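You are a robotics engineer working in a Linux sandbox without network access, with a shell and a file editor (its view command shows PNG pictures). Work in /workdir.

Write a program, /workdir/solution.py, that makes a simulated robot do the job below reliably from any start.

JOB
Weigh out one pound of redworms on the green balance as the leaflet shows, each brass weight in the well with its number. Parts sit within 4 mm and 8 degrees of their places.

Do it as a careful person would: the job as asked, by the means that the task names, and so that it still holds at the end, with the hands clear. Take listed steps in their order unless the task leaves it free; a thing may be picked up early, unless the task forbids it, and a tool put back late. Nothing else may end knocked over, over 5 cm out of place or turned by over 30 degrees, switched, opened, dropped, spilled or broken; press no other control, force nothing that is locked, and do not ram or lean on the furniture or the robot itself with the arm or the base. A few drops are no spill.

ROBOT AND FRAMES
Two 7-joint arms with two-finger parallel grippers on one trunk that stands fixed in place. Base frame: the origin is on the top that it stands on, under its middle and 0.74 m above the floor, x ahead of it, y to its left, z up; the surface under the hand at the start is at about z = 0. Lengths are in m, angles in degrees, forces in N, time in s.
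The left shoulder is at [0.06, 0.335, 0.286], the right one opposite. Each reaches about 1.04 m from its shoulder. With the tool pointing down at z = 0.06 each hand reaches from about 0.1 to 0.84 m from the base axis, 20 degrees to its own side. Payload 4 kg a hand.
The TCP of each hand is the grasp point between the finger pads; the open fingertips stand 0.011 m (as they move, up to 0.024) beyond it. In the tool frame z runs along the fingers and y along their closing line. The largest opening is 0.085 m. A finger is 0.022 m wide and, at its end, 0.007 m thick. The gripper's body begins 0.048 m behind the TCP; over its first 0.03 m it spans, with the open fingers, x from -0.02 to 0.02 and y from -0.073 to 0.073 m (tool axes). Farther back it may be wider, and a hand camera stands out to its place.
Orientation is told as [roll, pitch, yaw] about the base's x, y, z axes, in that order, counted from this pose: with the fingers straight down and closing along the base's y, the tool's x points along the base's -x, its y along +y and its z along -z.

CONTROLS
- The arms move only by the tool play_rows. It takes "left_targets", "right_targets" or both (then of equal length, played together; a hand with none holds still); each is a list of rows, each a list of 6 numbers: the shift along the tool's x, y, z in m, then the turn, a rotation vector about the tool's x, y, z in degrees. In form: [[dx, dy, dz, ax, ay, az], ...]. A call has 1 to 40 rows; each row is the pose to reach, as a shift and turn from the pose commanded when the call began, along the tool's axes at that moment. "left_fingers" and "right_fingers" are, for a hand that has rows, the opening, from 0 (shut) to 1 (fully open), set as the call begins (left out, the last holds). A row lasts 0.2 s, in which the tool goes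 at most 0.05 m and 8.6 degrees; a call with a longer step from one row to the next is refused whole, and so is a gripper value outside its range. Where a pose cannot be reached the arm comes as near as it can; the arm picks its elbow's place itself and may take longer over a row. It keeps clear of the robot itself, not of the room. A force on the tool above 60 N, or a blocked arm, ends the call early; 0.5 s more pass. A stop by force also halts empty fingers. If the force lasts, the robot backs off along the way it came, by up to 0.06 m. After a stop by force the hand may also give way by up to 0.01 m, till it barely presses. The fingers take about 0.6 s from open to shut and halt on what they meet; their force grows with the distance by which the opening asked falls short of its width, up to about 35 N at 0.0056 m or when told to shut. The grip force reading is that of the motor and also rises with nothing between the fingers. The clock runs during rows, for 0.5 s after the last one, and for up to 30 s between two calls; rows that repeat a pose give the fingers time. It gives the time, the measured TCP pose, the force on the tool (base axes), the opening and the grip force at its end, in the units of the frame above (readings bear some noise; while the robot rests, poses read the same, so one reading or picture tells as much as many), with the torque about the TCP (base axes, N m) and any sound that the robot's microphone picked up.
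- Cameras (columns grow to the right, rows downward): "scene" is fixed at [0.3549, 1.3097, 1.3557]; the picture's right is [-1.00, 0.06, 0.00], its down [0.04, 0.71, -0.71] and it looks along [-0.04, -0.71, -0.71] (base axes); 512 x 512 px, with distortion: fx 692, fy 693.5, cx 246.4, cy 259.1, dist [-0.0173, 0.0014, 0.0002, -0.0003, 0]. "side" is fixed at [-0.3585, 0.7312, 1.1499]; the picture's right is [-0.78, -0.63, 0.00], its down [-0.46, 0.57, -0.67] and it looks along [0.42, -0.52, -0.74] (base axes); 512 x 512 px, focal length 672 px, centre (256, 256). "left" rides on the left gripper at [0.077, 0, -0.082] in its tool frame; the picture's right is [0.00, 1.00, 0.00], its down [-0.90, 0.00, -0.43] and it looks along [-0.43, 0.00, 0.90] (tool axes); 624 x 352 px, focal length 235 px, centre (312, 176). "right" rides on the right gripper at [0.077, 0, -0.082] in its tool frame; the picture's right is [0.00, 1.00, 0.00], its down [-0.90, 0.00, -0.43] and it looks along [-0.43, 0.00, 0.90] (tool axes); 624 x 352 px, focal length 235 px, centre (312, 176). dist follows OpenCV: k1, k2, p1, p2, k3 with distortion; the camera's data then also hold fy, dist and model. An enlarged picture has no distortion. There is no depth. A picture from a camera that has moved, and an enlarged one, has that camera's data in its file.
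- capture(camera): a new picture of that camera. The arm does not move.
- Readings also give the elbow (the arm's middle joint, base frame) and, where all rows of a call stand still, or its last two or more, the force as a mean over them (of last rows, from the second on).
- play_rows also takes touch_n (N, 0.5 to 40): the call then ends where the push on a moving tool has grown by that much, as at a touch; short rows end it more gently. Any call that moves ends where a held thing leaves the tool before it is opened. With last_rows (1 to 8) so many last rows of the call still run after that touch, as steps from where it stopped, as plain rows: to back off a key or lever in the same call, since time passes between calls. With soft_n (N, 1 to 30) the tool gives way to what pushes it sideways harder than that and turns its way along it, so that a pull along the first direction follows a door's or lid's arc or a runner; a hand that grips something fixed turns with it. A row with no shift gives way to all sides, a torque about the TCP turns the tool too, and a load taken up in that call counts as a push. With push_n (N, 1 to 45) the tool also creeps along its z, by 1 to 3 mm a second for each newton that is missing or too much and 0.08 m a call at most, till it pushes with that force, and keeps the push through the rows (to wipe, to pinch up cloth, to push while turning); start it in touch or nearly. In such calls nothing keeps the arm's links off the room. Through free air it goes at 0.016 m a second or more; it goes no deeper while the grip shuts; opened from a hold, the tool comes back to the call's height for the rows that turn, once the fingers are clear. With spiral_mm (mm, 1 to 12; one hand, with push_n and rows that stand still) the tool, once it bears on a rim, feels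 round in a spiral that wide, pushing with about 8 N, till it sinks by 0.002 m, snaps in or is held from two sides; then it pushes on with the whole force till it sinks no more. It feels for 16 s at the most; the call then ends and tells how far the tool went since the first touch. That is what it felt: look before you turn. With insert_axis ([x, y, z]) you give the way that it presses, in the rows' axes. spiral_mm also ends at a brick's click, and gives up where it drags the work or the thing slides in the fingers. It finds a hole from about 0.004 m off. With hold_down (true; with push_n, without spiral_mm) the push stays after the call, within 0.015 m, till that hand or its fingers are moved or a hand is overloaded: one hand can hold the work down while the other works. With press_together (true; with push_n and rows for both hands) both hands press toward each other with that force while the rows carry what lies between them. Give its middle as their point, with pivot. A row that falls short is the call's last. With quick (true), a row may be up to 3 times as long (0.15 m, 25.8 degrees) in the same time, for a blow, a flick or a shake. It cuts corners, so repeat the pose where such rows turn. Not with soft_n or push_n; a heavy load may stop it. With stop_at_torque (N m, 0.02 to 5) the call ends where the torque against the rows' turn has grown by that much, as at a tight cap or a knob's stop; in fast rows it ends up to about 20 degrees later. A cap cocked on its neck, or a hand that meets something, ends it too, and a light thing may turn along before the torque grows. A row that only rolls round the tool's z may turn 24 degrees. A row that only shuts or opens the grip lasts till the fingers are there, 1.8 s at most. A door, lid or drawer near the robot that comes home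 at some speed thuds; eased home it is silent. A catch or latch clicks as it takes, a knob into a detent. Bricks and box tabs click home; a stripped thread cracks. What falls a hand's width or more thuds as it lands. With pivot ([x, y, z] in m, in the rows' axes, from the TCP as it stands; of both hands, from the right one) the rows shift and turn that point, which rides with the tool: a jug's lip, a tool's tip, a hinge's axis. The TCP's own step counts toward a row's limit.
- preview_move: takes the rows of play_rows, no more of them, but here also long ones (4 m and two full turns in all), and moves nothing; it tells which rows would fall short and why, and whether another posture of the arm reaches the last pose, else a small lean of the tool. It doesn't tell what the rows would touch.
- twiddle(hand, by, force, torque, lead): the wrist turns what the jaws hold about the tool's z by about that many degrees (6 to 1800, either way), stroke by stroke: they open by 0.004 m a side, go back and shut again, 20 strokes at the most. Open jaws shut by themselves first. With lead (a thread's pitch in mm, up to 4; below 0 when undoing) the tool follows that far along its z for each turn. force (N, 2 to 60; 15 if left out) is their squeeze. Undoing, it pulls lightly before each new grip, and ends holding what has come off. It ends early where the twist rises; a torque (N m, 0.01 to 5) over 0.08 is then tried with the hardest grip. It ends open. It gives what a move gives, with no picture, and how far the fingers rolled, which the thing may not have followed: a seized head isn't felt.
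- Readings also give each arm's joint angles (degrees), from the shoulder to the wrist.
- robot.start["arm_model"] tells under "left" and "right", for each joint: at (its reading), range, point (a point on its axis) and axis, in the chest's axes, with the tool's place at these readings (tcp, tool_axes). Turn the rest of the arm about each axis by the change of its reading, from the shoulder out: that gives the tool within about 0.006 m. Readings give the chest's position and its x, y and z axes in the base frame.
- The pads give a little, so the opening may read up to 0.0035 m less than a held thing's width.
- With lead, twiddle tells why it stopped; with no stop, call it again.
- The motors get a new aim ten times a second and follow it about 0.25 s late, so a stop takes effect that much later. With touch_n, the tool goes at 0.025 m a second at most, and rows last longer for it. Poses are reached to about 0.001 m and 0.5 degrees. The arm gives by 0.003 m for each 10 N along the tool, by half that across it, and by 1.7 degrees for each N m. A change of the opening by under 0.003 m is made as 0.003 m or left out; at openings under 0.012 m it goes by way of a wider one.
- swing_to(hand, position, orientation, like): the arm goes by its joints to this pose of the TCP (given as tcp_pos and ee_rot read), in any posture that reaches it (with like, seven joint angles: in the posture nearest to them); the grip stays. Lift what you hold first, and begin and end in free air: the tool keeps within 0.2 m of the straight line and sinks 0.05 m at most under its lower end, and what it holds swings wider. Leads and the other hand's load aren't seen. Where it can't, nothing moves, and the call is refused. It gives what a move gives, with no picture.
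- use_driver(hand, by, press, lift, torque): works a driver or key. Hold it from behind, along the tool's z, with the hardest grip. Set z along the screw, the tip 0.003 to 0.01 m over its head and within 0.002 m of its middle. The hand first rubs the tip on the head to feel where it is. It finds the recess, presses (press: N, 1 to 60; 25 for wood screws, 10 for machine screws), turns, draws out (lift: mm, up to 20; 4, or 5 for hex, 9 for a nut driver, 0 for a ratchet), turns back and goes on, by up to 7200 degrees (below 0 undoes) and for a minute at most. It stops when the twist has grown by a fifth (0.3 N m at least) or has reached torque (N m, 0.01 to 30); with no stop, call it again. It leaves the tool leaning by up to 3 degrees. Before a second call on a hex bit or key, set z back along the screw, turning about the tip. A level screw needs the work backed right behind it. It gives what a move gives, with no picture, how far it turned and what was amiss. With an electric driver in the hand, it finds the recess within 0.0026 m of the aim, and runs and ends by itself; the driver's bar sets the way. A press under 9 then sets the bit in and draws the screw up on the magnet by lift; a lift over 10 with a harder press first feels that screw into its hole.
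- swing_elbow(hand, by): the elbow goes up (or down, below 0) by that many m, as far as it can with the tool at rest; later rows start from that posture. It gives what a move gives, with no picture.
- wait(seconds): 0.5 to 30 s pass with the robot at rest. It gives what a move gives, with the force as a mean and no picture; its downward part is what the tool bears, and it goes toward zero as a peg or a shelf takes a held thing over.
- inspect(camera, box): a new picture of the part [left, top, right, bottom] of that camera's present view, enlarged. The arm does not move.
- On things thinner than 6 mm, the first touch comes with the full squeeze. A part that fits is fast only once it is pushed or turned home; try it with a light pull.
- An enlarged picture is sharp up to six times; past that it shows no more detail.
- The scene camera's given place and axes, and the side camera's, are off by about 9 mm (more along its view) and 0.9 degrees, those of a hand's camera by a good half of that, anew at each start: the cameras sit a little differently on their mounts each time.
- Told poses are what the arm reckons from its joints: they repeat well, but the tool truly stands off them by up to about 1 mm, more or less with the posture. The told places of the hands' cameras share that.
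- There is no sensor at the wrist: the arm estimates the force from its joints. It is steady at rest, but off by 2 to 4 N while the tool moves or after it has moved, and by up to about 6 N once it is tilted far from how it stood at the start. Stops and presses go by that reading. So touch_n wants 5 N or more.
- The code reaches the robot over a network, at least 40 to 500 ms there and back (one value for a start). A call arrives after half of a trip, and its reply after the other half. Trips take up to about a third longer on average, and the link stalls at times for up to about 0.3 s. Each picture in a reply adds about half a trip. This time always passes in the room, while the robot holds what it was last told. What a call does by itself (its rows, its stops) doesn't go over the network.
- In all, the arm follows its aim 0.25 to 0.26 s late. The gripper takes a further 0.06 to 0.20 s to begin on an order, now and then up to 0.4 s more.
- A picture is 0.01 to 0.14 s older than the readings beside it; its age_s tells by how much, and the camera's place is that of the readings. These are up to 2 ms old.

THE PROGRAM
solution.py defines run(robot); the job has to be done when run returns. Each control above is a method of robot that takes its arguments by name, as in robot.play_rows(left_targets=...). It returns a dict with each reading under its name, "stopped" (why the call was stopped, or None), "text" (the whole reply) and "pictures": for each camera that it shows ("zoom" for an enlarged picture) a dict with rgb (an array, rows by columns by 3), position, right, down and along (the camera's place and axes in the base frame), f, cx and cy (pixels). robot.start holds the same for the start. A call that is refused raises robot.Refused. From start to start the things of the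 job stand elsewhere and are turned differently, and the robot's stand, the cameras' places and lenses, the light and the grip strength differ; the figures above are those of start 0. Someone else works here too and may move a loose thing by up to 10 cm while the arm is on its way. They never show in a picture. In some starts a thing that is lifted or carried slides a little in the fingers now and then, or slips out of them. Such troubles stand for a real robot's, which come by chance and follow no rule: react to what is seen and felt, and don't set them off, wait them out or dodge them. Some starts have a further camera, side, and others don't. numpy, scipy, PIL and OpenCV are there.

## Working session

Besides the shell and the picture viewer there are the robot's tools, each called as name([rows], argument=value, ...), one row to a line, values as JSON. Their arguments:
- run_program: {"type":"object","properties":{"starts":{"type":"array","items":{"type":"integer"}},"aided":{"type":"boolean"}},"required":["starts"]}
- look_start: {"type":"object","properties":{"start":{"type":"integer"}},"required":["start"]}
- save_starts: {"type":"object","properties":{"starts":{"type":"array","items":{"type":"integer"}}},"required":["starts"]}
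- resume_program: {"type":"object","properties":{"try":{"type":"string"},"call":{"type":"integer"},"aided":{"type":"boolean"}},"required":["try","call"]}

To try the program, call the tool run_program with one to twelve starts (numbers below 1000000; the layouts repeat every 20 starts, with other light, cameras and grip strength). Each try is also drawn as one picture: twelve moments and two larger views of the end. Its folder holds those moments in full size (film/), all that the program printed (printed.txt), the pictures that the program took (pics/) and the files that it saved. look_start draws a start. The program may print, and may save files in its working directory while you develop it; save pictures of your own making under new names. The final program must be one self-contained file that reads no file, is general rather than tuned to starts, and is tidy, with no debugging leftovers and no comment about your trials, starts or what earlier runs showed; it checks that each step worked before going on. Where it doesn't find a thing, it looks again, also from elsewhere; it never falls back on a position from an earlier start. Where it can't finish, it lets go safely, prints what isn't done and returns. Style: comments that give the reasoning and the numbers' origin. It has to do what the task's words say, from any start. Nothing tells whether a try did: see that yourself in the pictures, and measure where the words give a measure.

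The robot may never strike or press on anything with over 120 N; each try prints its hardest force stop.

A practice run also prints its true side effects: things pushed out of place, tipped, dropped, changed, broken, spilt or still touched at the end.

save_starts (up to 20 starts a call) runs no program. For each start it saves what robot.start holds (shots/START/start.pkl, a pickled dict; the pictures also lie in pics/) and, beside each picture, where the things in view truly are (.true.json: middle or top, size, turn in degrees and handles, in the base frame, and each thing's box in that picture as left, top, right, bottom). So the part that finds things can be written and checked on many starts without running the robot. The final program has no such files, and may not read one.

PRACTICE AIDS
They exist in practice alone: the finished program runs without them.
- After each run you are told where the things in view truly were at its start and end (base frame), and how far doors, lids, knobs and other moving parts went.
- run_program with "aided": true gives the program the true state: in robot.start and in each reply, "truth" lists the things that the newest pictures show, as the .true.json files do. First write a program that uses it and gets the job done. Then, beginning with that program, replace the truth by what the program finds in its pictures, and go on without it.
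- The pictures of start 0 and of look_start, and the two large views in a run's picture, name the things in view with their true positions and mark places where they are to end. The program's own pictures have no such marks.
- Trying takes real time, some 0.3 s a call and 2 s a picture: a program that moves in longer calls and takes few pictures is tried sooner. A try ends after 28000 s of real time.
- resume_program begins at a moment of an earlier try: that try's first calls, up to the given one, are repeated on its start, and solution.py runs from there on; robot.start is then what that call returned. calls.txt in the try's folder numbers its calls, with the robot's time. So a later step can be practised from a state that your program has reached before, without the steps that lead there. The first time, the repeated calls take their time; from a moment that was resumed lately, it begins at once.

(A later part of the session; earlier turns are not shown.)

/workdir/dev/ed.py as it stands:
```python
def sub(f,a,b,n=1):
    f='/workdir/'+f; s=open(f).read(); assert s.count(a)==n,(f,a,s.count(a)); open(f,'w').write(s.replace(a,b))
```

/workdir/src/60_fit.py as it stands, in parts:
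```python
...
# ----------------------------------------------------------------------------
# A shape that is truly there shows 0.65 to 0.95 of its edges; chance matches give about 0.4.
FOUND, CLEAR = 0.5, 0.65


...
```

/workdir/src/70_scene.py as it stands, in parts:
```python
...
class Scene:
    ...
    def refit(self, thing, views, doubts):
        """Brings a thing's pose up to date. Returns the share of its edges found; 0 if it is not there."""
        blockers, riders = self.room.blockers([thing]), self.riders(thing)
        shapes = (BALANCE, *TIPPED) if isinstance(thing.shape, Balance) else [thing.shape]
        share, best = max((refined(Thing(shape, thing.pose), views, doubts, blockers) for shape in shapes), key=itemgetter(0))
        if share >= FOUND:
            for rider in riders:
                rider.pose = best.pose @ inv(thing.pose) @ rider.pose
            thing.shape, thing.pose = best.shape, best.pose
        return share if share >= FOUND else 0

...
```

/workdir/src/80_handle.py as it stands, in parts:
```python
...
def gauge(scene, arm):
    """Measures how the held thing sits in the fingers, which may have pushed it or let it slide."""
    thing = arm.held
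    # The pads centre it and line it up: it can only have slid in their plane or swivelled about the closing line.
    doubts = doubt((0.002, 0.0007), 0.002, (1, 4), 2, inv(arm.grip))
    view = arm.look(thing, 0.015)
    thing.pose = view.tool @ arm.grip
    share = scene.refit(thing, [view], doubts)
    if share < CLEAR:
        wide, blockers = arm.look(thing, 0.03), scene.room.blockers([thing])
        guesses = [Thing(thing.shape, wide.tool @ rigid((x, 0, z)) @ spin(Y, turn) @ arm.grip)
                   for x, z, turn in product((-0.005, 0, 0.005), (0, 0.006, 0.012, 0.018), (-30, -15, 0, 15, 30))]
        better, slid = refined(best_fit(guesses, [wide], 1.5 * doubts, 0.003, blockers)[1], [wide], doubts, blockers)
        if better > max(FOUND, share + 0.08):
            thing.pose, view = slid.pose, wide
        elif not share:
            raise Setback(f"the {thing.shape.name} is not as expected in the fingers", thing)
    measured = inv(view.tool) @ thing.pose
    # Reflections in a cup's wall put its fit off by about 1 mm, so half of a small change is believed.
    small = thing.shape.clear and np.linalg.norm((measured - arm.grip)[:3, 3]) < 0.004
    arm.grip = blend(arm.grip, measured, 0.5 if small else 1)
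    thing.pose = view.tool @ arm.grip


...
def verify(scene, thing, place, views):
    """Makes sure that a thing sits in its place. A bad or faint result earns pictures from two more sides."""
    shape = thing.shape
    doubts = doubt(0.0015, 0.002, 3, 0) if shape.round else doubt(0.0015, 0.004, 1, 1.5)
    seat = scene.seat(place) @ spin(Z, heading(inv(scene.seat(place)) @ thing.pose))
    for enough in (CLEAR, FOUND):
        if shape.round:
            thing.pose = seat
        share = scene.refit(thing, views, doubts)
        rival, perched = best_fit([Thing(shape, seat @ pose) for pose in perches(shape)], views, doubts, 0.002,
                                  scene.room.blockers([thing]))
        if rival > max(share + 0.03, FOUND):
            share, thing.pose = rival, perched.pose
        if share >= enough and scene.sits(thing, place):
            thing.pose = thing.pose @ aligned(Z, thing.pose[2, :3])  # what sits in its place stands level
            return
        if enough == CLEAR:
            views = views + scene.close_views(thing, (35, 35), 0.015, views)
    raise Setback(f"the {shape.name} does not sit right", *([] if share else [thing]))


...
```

```bash
cd /workdir; grep -H -E "(refit ...|identify) 0\.([0-5]|6[0-5])" runs/00[789]*/diag.txt | sed 's/runs.//;s/.diag.txt//' | cut -c1-210
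```

```text
007_start7:[281  776.7s] identify 0.53 4 oz weig at(386.3,135.7,108.8) tilt 19.8 yaw -140.5 views [279, 281] | err(126.3,173.7,90.8) true tilt 0 yaw -8.0
007_start7:[422 1059.5s] refit ok  0.64 cup of re at(427.1,-46.1,210.1) tilt 0.4 yaw -160.0 moved(-0.1,-0.0,0.2) 0.3deg views [422] | err(-1.9,-1.1,0.1) true tilt 5 yaw -103.0
007_start7:[424 1063.2s] refit ok  0.65 cup of re at(426.2,-44.5,143.6) tilt 0.5 yaw -160.9 moved(0.2,0.1,0.1) 0.9deg views [424] | err(-1.8,-1.5,0.6) true tilt 4 yaw -103.0
007_start7:[432 1072.7s] refit ok  0.61 cup of re at(424.9,-46.3,132.1) tilt 3.1 yaw -160.5 moved(-1.7,-1.6,3.1) 5.4deg views [432] | err(-2.1,-1.3,1.1) true tilt 10 yaw -99.0
007_start7:[447 1108.0s] refit ok  0.58 cup of re at(515.6,-62.6,143.3) tilt 1.2 yaw -70.7 moved(0.0,-1.3,0.8) 1.0deg views [447] | err(0.6,-2.6,1.3) true tilt 2 yaw -68.0
007_start7:[450 1111.2s] refit ok  0.55 cup of re at(516.0,-59.0,127.2) tilt 2.3 yaw -68.7 moved(-0.1,1.4,-0.9) 2.3deg views [450] | err(-0.0,-1.0,0.2) true tilt 2 yaw -67.0
007_start7:[464 1132.5s] refit ok  0.61 cup of re at(517.0,-60.9,210.6) tilt 6.7 yaw 103.0 moved(-0.4,1.8,-1.8) 1.7deg views [464] | err(-3.0,2.1,-1.4) true tilt 0 yaw -66.0
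007_start7:[467 1136.2s] refit ok  0.58 cup of re at(515.4,-62.9,209.0) tilt 2.0 yaw 109.0 moved(0.8,-0.9,0.4) 2.4deg views [467] | err(-1.6,1.1,-1.0) true tilt 7 yaw -60.0
007_start7:[469 1140.0s] refit ok  0.53 cup of re at(516.0,-60.0,144.5) tilt 0.4 yaw 110.0 moved(0.2,-0.1,1.3) 0.1deg views [469] | err(-2.0,0.0,0.5) true tilt 9 yaw -59.0
007_start7:[472 1143.0s] refit ok  0.56 cup of re at(515.7,-59.1,127.2) tilt 2.7 yaw 109.8 moved(0.0,1.4,-1.3) 2.7deg views [472] | err(-2.3,1.9,-0.8) true tilt 9 yaw -59.0
007_start7:[477 1149.6s] refit ok  0.64 cup of re at(516.7,-59.2,133.3) tilt 3.0 yaw 110.1 moved(0.6,0.1,5.6) 0.8deg views [477] | err(-0.3,0.8,2.3) true tilt 11 yaw -62.0
007_start7:[481 1153.6s] refit ok  0.62 cup of re at(516.0,-57.1,130.7) tilt 3.7 yaw 110.7 moved(-0.7,2.1,-2.5) 1.1deg views [481] | err(-1.0,2.9,-0.3) true tilt 11 yaw -62.0
007_start7:[486 1164.5s] refit ok  0.60 cup of re at(515.8,-64.5,215.9) tilt 3.2 yaw 110.2 moved(2.7,-3.9,0.8) 0.7deg views [486] | err(0.8,-1.5,-0.1) true tilt 11 yaw -62.0
007_start7:[488 1166.2s] refit ok  0.63 cup of re at(514.4,-62.1,208.6) tilt 1.1 yaw 110.3 moved(-0.9,-0.1,-0.4) 1.3deg views [488] | err(-0.6,-1.1,-0.4) true tilt 12 yaw -62.0
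007_start7:[490 1169.9s] refit ok  0.51 cup of re at(515.2,-60.5,143.9) tilt 0.6 yaw 110.4 moved(0.1,0.1,1.4) 0.8deg views [490] | err(-0.8,-1.5,0.9) true tilt 12 yaw -63.0
007_start7:[493 1172.9s] refit ok  0.53 cup of re at(516.1,-59.1,128.1) tilt 1.4 yaw 110.0 moved(-0.2,0.6,-0.5) 1.4deg views [493] | err(0.1,-1.1,1.1) true tilt 12 yaw -63.0
007_start7:[498 1179.5s] refit ok  0.58 cup of re at(514.2,-57.4,132.0) tilt 3.0 yaw 109.9 moved(-1.9,2.0,3.2) 1.4deg views [498] | err(-1.8,0.6,1.0) true tilt 10 yaw -64.0
007_start7:[502 1183.6s] refit ok  0.60 cup of re at(514.4,-57.4,130.2) tilt 1.1 yaw 110.1 moved(0.3,0.1,-1.7) 4.1deg views [502] | err(-1.6,0.6,-0.8) true tilt 10 yaw -64.0
007_start7:[507 1194.3s] refit ok  0.62 cup of re at(514.2,-57.2,214.3) tilt 3.2 yaw 110.2 moved(0.7,-1.3,-0.9) 2.1deg views [507] | err(-1.8,-0.2,-1.7) true tilt 11 yaw -64.0
007_start7:[509 1196.2s] refit ok  0.65 cup of re at(515.7,-62.6,210.1) tilt 0.6 yaw 110.1 moved(1.0,-0.2,0.9) 1.0deg views [509] | err(-0.3,0.4,0.1) true tilt 8 yaw -64.0
007_start7:[511 1200.1s] refit ok  0.53 cup of re at(515.5,-60.8,142.1) tilt 1.7 yaw 110.1 moved(-0.4,-0.0,-0.1) 1.5deg views [511] | err(-1.5,0.2,-0.9) true tilt 8 yaw -64.0
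007_start7:[514 1203.3s] refit ok  0.56 cup of re at(515.3,-59.6,129.2) tilt 0.4 yaw 109.7 moved(0.4,0.1,0.3) 0.6deg views [514] | err(-0.7,0.4,0.2) true tilt 9 yaw -65.0
007_start7:[519 1210.1s] refit ok  0.61 cup of re at(514.6,-59.1,132.2) tilt 0.9 yaw 109.6 moved(-0.5,0.8,2.5) 0.7deg views [519] | err(-1.4,-0.1,1.2) true tilt 11 yaw -67.0
007_start7:[536 1260.8s] refit ok  0.65 cup of re at(462.8,-96.8,143.7) tilt 0.5 yaw -54.7 moved(0.5,0.1,0.4) 0.7deg views [536] | err(0.8,-1.8,0.7) true tilt 1 yaw 153.0
007_start7:[563 1347.2s] refit ok  0.55 cup of re at(425.1,-46.5,128.5) tilt 7.9 yaw -160.7 moved(0.7,0.7,-0.5) 5.1deg views [557, 563] | err(-1.9,-1.5,0.5) true tilt 10 yaw -99.0
007_start7:[574 1376.8s] refit ok  0.61 cup of re at(479.6,-9.6,206.0) tilt 0.8 yaw -130.1 moved(-0.0,0.0,0.2) 1.0deg views [574] | err(-0.4,-3.6,-0.0) true tilt 5 yaw -79.0
007_start7:[576 1380.7s] refit ok  0.63 cup of re at(478.4,-8.6,138.8) tilt 1.0 yaw -132.5 moved(-0.3,0.0,-0.1) 2.6deg views [576] | err(-1.6,-3.6,-0.2) true tilt 5 yaw -79.0
007_start7:[579 1383.8s] refit ok  0.65 cup of re at(479.0,-7.3,128.7) tilt 1.5 yaw -130.5 moved(0.0,0.1,0.1) 1.3deg views [579] | err(-1.0,-3.3,-0.3) true tilt 6 yaw -77.0
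007_start7:[618 1475.3s] refit ok  0.60 cup of re at(516.7,-61.9,205.5) tilt 0.6 yaw 34.6 moved(0.5,0.2,0.1) 0.9deg views [618] | err(0.7,-0.9,0.5) true tilt 2 yaw 23.0
007_start7:[620 1479.0s] refit ok  0.50 cup of re at(512.7,-59.9,135.5) tilt 1.6 yaw 35.6 moved(-3.1,1.1,-5.4) 2.0deg views [620] | err(-2.3,0.1,-4.5) true tilt 2 yaw 23.0
007_start7:[623 1482.7s] refit ok  0.49 cup of re at(516.8,-59.5,131.5) tilt 5.1 yaw 37.3 moved(0.5,0.2,3.4) 5.4deg views [623] | err(-2.2,0.5,-1.5) true tilt 3 yaw 23.0
007_start7:[626 1485.4s] refit ok  0.49 cup of re at(516.5,-61.5,142.7) tilt 3.1 yaw 35.7 moved(1.1,-0.8,0.9) 3.1deg views [626] | err(-0.5,-0.5,-0.3) true tilt 8 yaw 20.0
007_start7:[629 1488.6s] refit ok  0.53 cup of re at(515.0,-59.0,126.9) tilt 2.5 yaw 34.9 moved(-1.5,1.2,-1.2) 2.7deg views [629] | err(-2.0,1.0,-2.1) true tilt 5 yaw 19.0
007_start7:[634 1495.4s] refit ok  0.58 cup of re at(515.3,-58.2,126.8) tilt 3.5 yaw 35.0 moved(0.3,0.7,3.5) 2.4deg views [634] | err(-0.7,0.8,-0.2) true tilt 11 yaw 13.0
007_start7:[651 1560.1s] refit ok  0.63 cup of re at(480.4,-7.5,124.4) tilt 2.6 yaw -131.5 moved(1.4,-0.5,-2.2) 2.1deg views [649, 651] | err(1.4,-1.5,0.4) true tilt 0 yaw -83.0
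007_start7:[651 1560.1s] refit ok  0.55 cup of re at(514.5,-59.2,127.9) tilt 5.3 yaw 34.8 moved(-0.6,-0.7,0.9) 6.7deg views [649, 651] | err(-1.5,-0.2,0.9) true tilt 11 yaw 13.0
007_start7:[670 1601.2s] refit ok  0.62 cup of re at(515.1,-61.0,142.1) tilt 2.0 yaw -84.5 moved(-0.0,-0.8,-0.6) 2.2deg views [670] | err(0.1,-4.0,-0.9) true tilt 6 yaw 6.0
007_start7:[694 1681.2s] refit ok  0.61 cup of re at(517.0,-60.0,125.1) tilt 2.3 yaw -91.2 moved(1.1,0.5,-0.3) 2.1deg views [691, 694] | err(1.0,-2.0,1.1) true tilt 0 yaw 0.0
007_start7:[694 1681.2s] refit ok  0.65 cup of re at(426.7,-47.1,125.3) tilt 4.8 yaw -115.9 moved(-0.1,-0.5,0.0) 2.0deg views [691, 694] | err(0.7,-4.1,1.3) true tilt 0 yaw 76.0
007_start7:[703 1702.1s] refit ok  0.63 cup of re at(424.1,-42.3,207.7) tilt 8.3 yaw -67.8 moved(1.6,-0.3,-1.9) 3.7deg views [703] | err(3.1,-2.3,-0.3) true tilt 0 yaw 75.0
007_start7:[708 1716.4s] refit ok  0.61 cup of re at(425.7,-46.9,204.0) tilt 2.2 yaw 110.0 moved(-0.6,-0.3,-0.9) 1.9deg views [708] | err(-3.3,0.1,-2.0) true tilt 8 yaw -107.0
007_start7:[710 1720.3s] refit ok  0.63 cup of re at(425.6,-44.6,139.7) tilt 0.3 yaw 109.5 moved(-0.3,0.0,-0.3) 0.5deg views [710] | err(-3.4,-0.6,-2.3) true tilt 8 yaw -107.0
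007_start7:[713 1723.4s] refit ok  0.63 cup of re at(427.6,-43.1,129.3) tilt 2.5 yaw 109.5 moved(0.8,0.2,0.7) 2.6deg views [713] | err(-2.4,-0.1,-0.7) true tilt 7 yaw -107.0
007_start7:[727 1750.9s] refit ok  0.64 cup of re at(431.6,-46.3,207.0) tilt 5.9 yaw 158.7 moved(-0.6,0.5,-0.4) 0.5deg views [727] | err(-3.4,-1.3,-1.0) true tilt 0 yaw -113.0
007_start7:[731 1757.4s] refit ok  0.60 cup of re at(427.3,-44.6,139.9) tilt 1.3 yaw 154.9 moved(0.6,-0.0,0.3) 1.5deg views [731] | err(-2.7,-0.6,-1.1) true tilt 6 yaw -117.0
007_start7:[734 1760.6s] refit ok  0.62 cup of re at(426.3,-43.8,128.2) tilt 0.6 yaw 156.2 moved(0.1,-0.1,0.0) 1.4deg views [734] | err(-2.7,-0.8,-1.8) true tilt 7 yaw -117.0
007_start7:[756 1845.7s] refit ok  0.62 cup of re at(515.2,-59.9,125.7) tilt 0.7 yaw -90.8 moved(-1.6,0.1,0.3) 3.2deg views [753, 756] | err(-0.8,-1.9,1.7) true tilt 0 yaw 0.0
008_start14:[309  839.6s] refit ok  0.64 cup of re at(286.5,29.4,143.5) tilt 0.8 yaw -2.4 moved(-0.2,0.5,0.0) 1.0deg views [309] | err(0.5,-0.6,1.5) true tilt 1 yaw -88.0
008_start14:[357  933.4s] refit ok  0.61 cup of re at(224.0,14.6,144.1) tilt 0.3 yaw 103.5 moved(-0.0,-0.0,-0.1) 0.3deg views [357] | err(2.0,-0.4,1.1) true tilt 0 yaw 8.0
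008_start4:[354  943.2s] refit ok  0.61 cup of re at(232.5,157.8,129.0) tilt 0.1 yaw 103.4 moved(0.1,0.1,-0.7) 0.1deg views [354] | err(-0.5,0.8,2.0) true tilt 0 yaw 96.0
009_start10:[323  867.6s] refit ok  0.62 cup of re at(399.6,59.3,131.2) tilt 2.2 yaw 42.1 moved(-0.8,0.7,1.2) 2.2deg views [323] | err(-0.4,2.3,0.2) true tilt 11 yaw -90.0
009_start10:[440 1192.1s] refit ok  0.59 cup of re at(398.9,57.7,128.7) tilt 3.6 yaw 42.1 moved(-1.3,-0.4,2.5) 3.6deg views [438, 440] | err(-1.1,0.7,0.7) true tilt 11 yaw -90.0
009_start11:[166  518.7s] identify 0.49 green bal at(211.0,51.0,70.1) tilt 0.0 yaw 4.2 views [164, 166] | err(-173.0,-11.0,1.1) true tilt 0 yaw -176.0
009_start11:[194  634.4s] identify 0.46 green bal at(211.1,51.2,70.2) tilt 0.0 yaw 4.2 views [192, 194] | err(-172.9,-10.8,1.2) true tilt 0 yaw -176.0
009_start11:[224  739.7s] identify 0.46 green bal at(306.8,-32.6,69.1) tilt 0.0 yaw 94.2 views [222, 224] | err(-77.2,-94.6,0.1) true tilt 0 yaw -176.0
009_start11:[251  827.1s] identify 0.44 green bal at(293.3,145.3,69.5) tilt 0.0 yaw -86.7 views [249, 251] | err(-90.7,83.3,0.5) true tilt 0 yaw -176.0
009_start12:[ 65  279.1s] identify 0.63 cup of re at(518.7,-192.8,40.4) tilt 21.3 yaw 102.9 views [63, 65] | err(2.7,-1.8,3.4) true tilt 16 yaw -118.0
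009_start2:[320  875.1s] refit ok  0.64 cup of re at(498.8,4.2,145.2) tilt 0.4 yaw -63.3 moved(1.2,-0.4,1.6) 0.6deg views [320] | err(0.8,0.2,3.2) true tilt 1 yaw -132.0
009_start3:[356  900.4s] refit ok  0.64 cup of re at(388.6,-4.6,142.4) tilt 0.9 yaw 81.9 moved(0.1,0.2,-0.3) 0.5deg views [356] | err(-1.4,-1.6,-0.6) true tilt 0 yaw 76.0
009_start6:[367 1014.1s] identify 0.55 cup of re at(455.2,-25.5,139.6) tilt 41.7 yaw 27.7 views [365, 367] | err(-9.8,-4.5,15.6) true tilt 0 yaw 47.0
009_start8:[366  975.1s] identify 0.41 cup of re at(439.3,38.9,123.0) tilt 25.0 yaw -102.8 views [364, 366] | err(4.3,15.9,-4.0) true tilt 0 yaw 146.0
009_start8:[434 1144.8s] refit ok  0.58 cup of re at(499.4,29.1,143.7) tilt 0.7 yaw -53.5 moved(0.2,-0.9,0.5) 1.3deg views [434] | err(-0.6,1.1,0.7) true tilt 0 yaw -171.0
009_start8:[443 1159.6s] refit ok  0.55 cup of re at(499.9,29.9,125.1) tilt 1.3 yaw 6.0 moved(1.0,-0.9,-0.6) 1.3deg views [443] | err(0.9,-0.1,1.1) true tilt 0 yaw -172.0
```

```bash
cd /workdir; python3 - <<'E'
import sys; sys.path.insert(0,'dev')
from ed import sub
sub('src/60_fit.py','''# A shape that is truly there shows 0.65 to 0.95 of its edges; chance matches give about 0.4.
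FOUND, CLEAR = 0.5, 0.65
''','''# A shape that is truly there shows 0.65 to 0.95 of its edges as a rule; chance matches give up to 0.5.
# A faint match will do for a thing that is expected, but not to prove that one is there.
FAINT, FOUND, CLEAR = 0.5, 0.58, 0.65
''')
sub('src/70_scene.py','''        if share >= FOUND:
            for rider''','''        if share >= FAINT:
            for rider''')
sub('src/70_scene.py','return share if share >= FOUND else 0','return share if share >= FAINT else 0')
sub('src/80_handle.py','max(FOUND, share + 0.08)','max(FAINT, share + 0.08)')
sub('src/80_handle.py','max(share + 0.03, FOUND)','max(share + 0.03, FAINT)')
sub('src/80_handle.py','*([] if share else [thing])','*([] if share >= FOUND else [thing])')
E
for f in runs/00[789]*/diag.txt; do awk -v f=$f '/PLAN/{p=$0} /SETBACK.*slipped|could not be lifted/{s=1; print f; print "   " substr(p,1,130); print "   " substr($0,1,150)} s&&/identify/{print "      " substr($0,1,170)} s&&/PLAN/{print "      " substr($0,1,150); s=0}' $f; done | cut -c1-175
```

```text
runs/008_start15/diag.txt
   [168  517.2s] PLAN (6s) left 8 oz weig at(278.8,249.6,30.4) tilt 0.0 yaw -0.0 cost 0.91 hold lean 15 z 58 w 16 open 30 final True 
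   [174  539.3s] SETBACK the 8 oz weight slipped out of the fingers ['8 oz weight'] @ ['carry_out', 'take', 'move', 'read']
      [187  587.7s] identify 0.82 8 oz weig at(265.6,271.4,27.3) tilt 89.9 yaw 57.6 views [185, 187] | err(0.6,0.4,0.3) true tilt 90 yaw -140.0
      [187  587.7s] PLAN (9s) left 2 oz weig at(240.5,383.7,23.7) tilt 0.0 yaw 0.0 cost 0.90 hold lean 15 z 42 w 16 open 30 final True goal(278.3,137.4,89.6
runs/008_start16/diag.txt
   [190  516.9s] PLAN (27s) left 4 oz weig at(169.7,285.9,17.9) tilt 0.0 yaw 0.0 cost 2.10 hold lean 30 z 50 w 16 open 30 final True 
   [197  560.3s] SETBACK the 4 oz weight slipped out of the fingers ['4 oz weight'] @ ['carry_out', 'take', 'move', 'read']
      [211  599.4s] identify 0.78 4 oz weig at(168.2,293.7,17.7) tilt 0.5 yaw -0.0 views [208, 211] | err(0.2,-0.3,-0.3) true tilt 0 yaw 78.0
      [211  599.4s] PLAN (23s) left 4 oz weig at(168.4,293.8,17.9) tilt 0.0 yaw -0.0 cost 2.18 hold lean 30 z 48 w 16 open 30 final True goal(246.1,130.2,89
runs/008_start16/diag.txt
   [295  831.0s] PLAN (2s) right cup of re at(357.5,-76.5,42.6) tilt 0.0 yaw -0.0 cost 0.75 hold lean 0 z 58 w 55 open 69 final True 
   [301  847.9s] SETBACK the cup of redworms slipped out of the fingers ['cup of redworms'] @ ['carry_out', 'take', 'move', 'read']
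      [313  877.9s] identify 0.93 cup of re at(366.7,-77.8,43.7) tilt 0.2 yaw 0.0 views [311, 313] | err(0.7,0.2,2.7) true tilt 0 yaw -79.0
      [313  877.9s] PLAN (0s) right cup of re at(366.8,-77.9,42.6) tilt 0.0 yaw 0.0 cost 0.55 hold lean 0 z 58 w 55 open 69 final True goal(338.8,179.9,95.9
runs/008_start16/diag.txt
   [357  951.6s] PLAN (1s) right cup of re at(293.4,-323.6,42.6) tilt 0.0 yaw -0.0 cost 0.99 hold lean 15 z 59 w 55 open 69 final Tru
   [366  979.0s] SETBACK the cup of redworms slipped out of the fingers ['cup of redworms'] @ ['carry_out', 'put', 'go', 'swing', 'read']
      [382 1021.2s] identify 0.78 cup of re at(516.0,162.6,23.9) tilt 86.8 yaw 18.0 views [380, 382] | err(1.0,0.6,-2.1) true tilt 87 yaw 104.0
      [385 1035.6s] PLAN (10s) left cup of re at(516.0,162.6,26.2) tilt 86.8 yaw -161.6 cost 4.24 hold lean 60 z 59 w 55 open 69 final False goal(480.0,370.
runs/009_start12/diag.txt
   [211  673.4s] PLAN (13s) left 4 oz weig at(185.1,365.9,13.9) tilt 90.4 yaw 177.9 cost 9.64 hold lean 120 z 7 w 28 open 42 final Fa
   [221  700.7s] SETBACK the 4 oz weight slipped out of the fingers ['4 oz weight'] @ ['carry_out', 'put', 'go', 'swing', 'read']
      [233  740.1s] identify 0.83 4 oz weig at(372.5,308.1,23.4) tilt 90.6 yaw 109.6 views [231, 233] | err(-0.5,-0.9,0.4) true tilt 91 yaw 162.0
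      [233  740.1s] PLAN (11s) left 4 oz weig at(372.5,308.1,22.9) tilt 90.6 yaw -110.1 cost 4.67 hold lean 60 z 44 w 16 open 30 final False goal(400.0,364.
runs/009_start12/diag.txt
   [233  740.1s] PLAN (11s) left 4 oz weig at(372.5,308.1,22.9) tilt 90.6 yaw -110.1 cost 4.67 hold lean 60 z 44 w 16 open 30 final F
   [244  785.0s] SETBACK the 4 oz weight slipped out of the fingers ['4 oz weight'] @ ['carry_out', 'put', 'go', 'swing', 'read']
      [257  833.0s] identify 0.77 4 oz weig at(400.1,229.8,26.8) tilt 0.5 yaw 0.0 views [255, 257] | err(-0.9,-1.2,-0.2) true tilt 0 yaw -81.0
      [257  833.0s] PLAN (0s) left 4 oz weig at(400.2,229.7,26.8) tilt 0.0 yaw -0.0 cost 0.35 hold lean 0 z 50 w 16 open 30 final True goal(417.2,57.9,89.8)
runs/009_start12/diag.txt
   [279  883.1s] PLAN (4s) right cup of re at(517.0,-192.0,38.9) tilt 16.1 yaw -101.1 cost 0.91 hold lean 15 z 59 w 55 open 69 final 
   [287  905.6s] SETBACK the cup of redworms slipped out of the fingers ['cup of redworms'] @ ['carry_out', 'put', 'go', 'swing', 'read']
      [299  940.2s] identify 0.87 cup of re at(497.0,-174.4,33.6) tilt 0.3 yaw -0.0 views [297, 299] | err(0.0,-0.4,1.6) true tilt 0 yaw -78.0
      [299  940.2s] PLAN (1s) right cup of re at(496.8,-174.6,33.6) tilt 0.0 yaw 0.0 cost 0.53 hold lean 0 z 58 w 55 open 69 final True goal(335.6,-7.8,95.9
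runs/009_start12/diag.txt
   [386 1139.0s] PLAN (9s) right cup of re at(180.6,-302.3,38.5) tilt 14.2 yaw -12.8 cost 3.31 hold lean 45 z 59 w 55 open 69 final F
   [396 1172.0s] SETBACK the cup of redworms slipped out of the fingers ['cup of redworms'] @ ['carry_out', 'put', 'go', 'swing', 'read']
      [409 1214.4s] identify 0.84 cup of re at(264.9,-262.6,32.2) tilt 87.1 yaw 84.3 views [407, 409] | err(-1.1,-0.6,-2.8) true tilt 87 yaw -159.0
      [409 1214.4s] PLAN (9s) right cup of re at(264.9,-262.6,35.4) tilt 87.1 yaw -90.0 cost 4.01 hold lean 60 z 59 w 55 open 69 final False goal(460.0,-396
runs/009_start12/diag.txt
   [427 1277.5s] PLAN (0s) right cup of re at(460.2,-396.5,42.6) tilt 0.0 yaw 90.1 cost 0.66 hold lean 0 z 58 w 55 open 69 final True
   [438 1303.6s] SETBACK the cup of redworms slipped out of the fingers ['cup of redworms'] @ ['carry_out', 'put', 'go', 'swing', 'read']
      [450 1337.4s] identify 0.77 cup of re at(377.3,-94.9,23.0) tilt 87.2 yaw 120.8 views [448, 450] | err(-0.7,0.1,-3.0) true tilt 87 yaw -164.0
      [452 1355.9s] PLAN (20s) right cup of re at(377.3,-94.9,26.5) tilt 87.2 yaw -59.3 cost 8.20 hold lean 90 z 18 w 51 open 65 final False goal(460.4,-309
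runs/009_start2/diag.txt
   [287  800.0s] PLAN (1s) right cup of re at(287.0,-239.0,42.6) tilt 0.0 yaw 0.0 cost 0.78 hold lean 15 z 59 w 55 open 69 final True
   [293  813.6s] SETBACK the cup of redworms could not be lifted ['cup of redworms'] @ ['carry_out', 'take']
      [306  846.9s] identify 0.88 cup of re at(289.0,-238.6,43.6) tilt 0.4 yaw 0.0 views [304, 306] | err(1.0,0.4,2.6) true tilt 0 yaw -69.0
      [306  846.9s] PLAN (0s) right cup of re at(289.2,-238.5,42.6) tilt 0.0 yaw 0.0 cost 0.79 hold lean 15 z 59 w 55 open 69 final True goal(497.4,5.4,96.0
runs/009_start2/diag.txt
   [329  889.6s] PLAN (11s) right cup of re at(198.7,-257.2,38.5) tilt 14.4 yaw 2.1 cost 2.94 hold lean 30 z 75 w 55 open 69 final Tr
   [340  924.8s] SETBACK the cup of redworms slipped out of the fingers ['cup of redworms'] @ ['carry_out', 'put', 'go', 'swing', 'read']
      [352  959.0s] identify 0.80 cup of re at(120.5,-189.3,23.6) tilt 85.9 yaw 110.5 views [350, 352] | err(-0.5,0.7,-2.4) true tilt 87 yaw 29.0
      [352  959.0s] PLAN (7s) right cup of re at(120.6,-189.3,26.3) tilt 85.9 yaw -71.3 cost 3.97 hold lean 60 z 59 w 55 open 69 final False goal(380.0,-186
runs/009_start3/diag.txt
   [172  502.7s] PLAN (4s) left 8 oz weig at(106.2,121.0,21.4) tilt 0.0 yaw 0.0 cost 0.96 hold lean 15 z 58 w 16 open 30 final True g
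   [179  521.6s] SETBACK the 8 oz weight slipped out of the fingers ['8 oz weight'] @ ['carry_out', 'take', 'move', 'read']
      [191  556.8s] identify 0.79 8 oz weig at(105.9,136.3,21.4) tilt 0.3 yaw 0.0 views [189, 191] | err(0.9,0.3,-0.6) true tilt 0 yaw 57.0
      [191  556.8s] PLAN (1s) left 8 oz weig at(106.0,136.2,21.4) tilt 0.0 yaw -0.0 cost 1.11 hold lean 15 z 58 w 16 open 30 final True goal(201.8,-147.1,89
runs/009_start5/diag.txt
   [187  558.4s] PLAN (3s) left 4 oz weig at(258.5,579.7,26.8) tilt 0.0 yaw -0.0 cost 0.50 hold lean 0 z 50 w 16 open 30 final True g
   [197  584.1s] SETBACK the 4 oz weight slipped out of the fingers ['4 oz weight'] @ ['carry_out', 'put', 'go', 'swing', 'read']
      [209  618.6s] identify 0.81 4 oz weig at(367.1,420.9,27.0) tilt 0.3 yaw -0.0 views [207, 209] | err(0.1,-0.1,0.0) true tilt 0 yaw 100.0
      [209  618.6s] PLAN (0s) left 4 oz weig at(367.2,420.9,26.8) tilt 0.0 yaw -0.0 cost 0.43 hold lean 0 z 50 w 16 open 30 final True goal(355.6,203.0,89.3
runs/009_start5/diag.txt
   [322  836.5s] PLAN (5s) right cup of re at(271.0,-205.0,42.6) tilt 0.0 yaw -0.0 cost 2.04 hold lean 15 z 72 w 55 open 69 final Tru
   [333  866.1s] SETBACK the cup of redworms slipped out of the fingers ['cup of redworms'] @ ['carry_out', 'put', 'go', 'swing', 'read']
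      [346  901.3s] identify 0.86 cup of re at(224.6,-187.8,32.3) tilt 86.4 yaw -132.0 views [344, 346] | err(-0.4,-1.8,-2.7) true tilt 87 yaw 115.0
      [346  901.3s] PLAN (10s) right cup of re at(224.7,-187.8,34.9) tilt 86.4 yaw 24.4 cost 5.71 hold lean 75 z 55 w 55 open 69 final False goal(320.0,-44.
runs/009_start6/diag.txt
   [168  528.2s] PLAN (4s) left 8 oz weig at(259.7,214.2,30.4) tilt 0.0 yaw 0.0 cost 1.10 hold lean 15 z 58 w 16 open 30 final True g
   [175  549.6s] SETBACK the 8 oz weight slipped out of the fingers ['8 oz weight'] @ ['carry_out', 'take', 'move', 'read']
      [188  592.0s] identify 0.75 8 oz weig at(260.3,214.6,30.6) tilt 0.2 yaw 0.0 views [186, 188] | err(0.3,0.6,-0.4) true tilt 0 yaw 75.0
      [188  592.0s] PLAN (1s) left 8 oz weig at(260.3,214.7,30.4) tilt 0.0 yaw 0.0 cost 1.10 hold lean 15 z 58 w 16 open 30 final True goal(273.5,127.9,88.8
runs/009_start8/diag.txt
   [242  678.6s] PLAN (4s) right cup of re at(497.7,-190.7,42.6) tilt 0.0 yaw -0.0 cost 0.70 hold lean 0 z 58 w 55 open 69 final True
   [251  697.4s] SETBACK the cup of redworms slipped out of the fingers ['cup of redworms'] @ ['carry_out', 'put', 'go', 'swing', 'read']
      [263  726.9s] identify 0.92 cup of re at(485.9,-184.7,43.2) tilt 0.2 yaw 0.0 views [261, 263] | err(0.9,0.3,2.2) true tilt 0 yaw 51.0
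      [263  726.9s] PLAN (0s) right cup of re at(486.0,-184.8,42.6) tilt 0.0 yaw -0.0 cost 0.53 hold lean 0 z 58 w 55 open 69 final True goal(428.6,88.0,95.
runs/009_start8/diag.txt
   [397 1049.6s] PLAN (10s) right cup of re at(200.4,-281.6,38.4) tilt 14.1 yaw -0.2 cost 2.92 hold lean 30 z 75 w 55 open 69 final T
   [405 1076.9s] SETBACK the cup of redworms slipped out of the fingers ['cup of redworms'] @ ['carry_out', 'take', 'move', 'read']
      [419 1110.0s] identify 0.89 cup of re at(193.0,-270.6,33.4) tilt 0.1 yaw -0.0 views [417, 419] | err(1.0,0.4,1.4) true tilt 0 yaw -116.0
      [419 1110.0s] PLAN (6s) right cup of re at(193.0,-270.6,33.6) tilt 0.0 yaw 0.0 cost 2.62 hold lean 30 z 75 w 55 open 69 final True goal(498.9,30.8,95.
runs/009_start9/diag.txt
   [169  498.0s] PLAN (3s) left 8 oz weig at(271.6,219.9,30.4) tilt 0.0 yaw 0.0 cost 1.16 hold lean 0 z 57 w 16 open 30 final True go
   [177  516.5s] SETBACK the 8 oz weight slipped out of the fingers ['8 oz weight'] @ ['carry_out', 'put', 'go', 'swing', 'read']
      [189  550.8s] identify 0.81 8 oz weig at(276.4,217.4,30.2) tilt 1.0 yaw -0.0 views [187, 189] | err(-0.6,0.4,-0.8) true tilt 0 yaw 41.0
      [189  550.8s] PLAN (0s) left 8 oz weig at(276.7,217.6,30.4) tilt 0.0 yaw 0.0 cost 1.16 hold lean 0 z 57 w 16 open 30 final True goal(379.3,16.1,89.3)
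```

```bash
cd /workdir && ls && ls src dev runs | head -100 && wc -l src/*.py && cat build.sh
```

```text
build.sh
dev
pics
runs
shots
solution.py
src
start0
v
dev:
brass.pkl
cal.pkl
cal13.pkl
collect.py
cups.pkl
data.py
ed.py
evalround.py
fake.py
fit0.py
fit1.py
fit2.py
k0.py
m2.py
mont.py
ortho.py
pics.py
red.pkl
replay.py
rounds.py
show.py
state.py
tomo.py
tomo2.py
vis.py
weights.pkl
wrap.py

runs:
002_start8
003_start13
004_start7
005_start0
005_start14
006_start10
006_start11
006_start12
006_start16
006_start17
006_start18
006_start3
006_start4
006_start6
006_start9
007_start13
007_start15
007_start7
008_start14
008_start15
008_start16
008_start4
009_start0
009_start1
009_start10
009_start11
009_start12
009_start18
009_start2
009_start3
009_start5
009_start6
009_start8
009_start9

src:
00_head.py
10_geometry.py
20_shapes.py
30_camera.py
40_kinematics.py
45_room.py
50_arm.py
55_look.py
60_fit.py
65_search.py
70_scene.py
75_plan.py
80_handle.py
90_job.py
    11 src/00_head.py
   118 src/10_geometry.py
   242 src/20_shapes.py
   132 src/30_camera.py
   112 src/40_kinematics.py
   125 src/45_room.py
   255 src/50_arm.py
    48 src/55_look.py
   155 src/60_fit.py
   162 src/65_search.py
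   237 src/70_scene.py
   226 src/75_plan.py
   183 src/80_handle.py
    70 src/90_job.py
  2076 total
#!/bin/bash
# build.sh [extra dev files]: concatenates src into solution.py
cd /workdir; cat src/[0-9]*.py "$@" > solution.py
```

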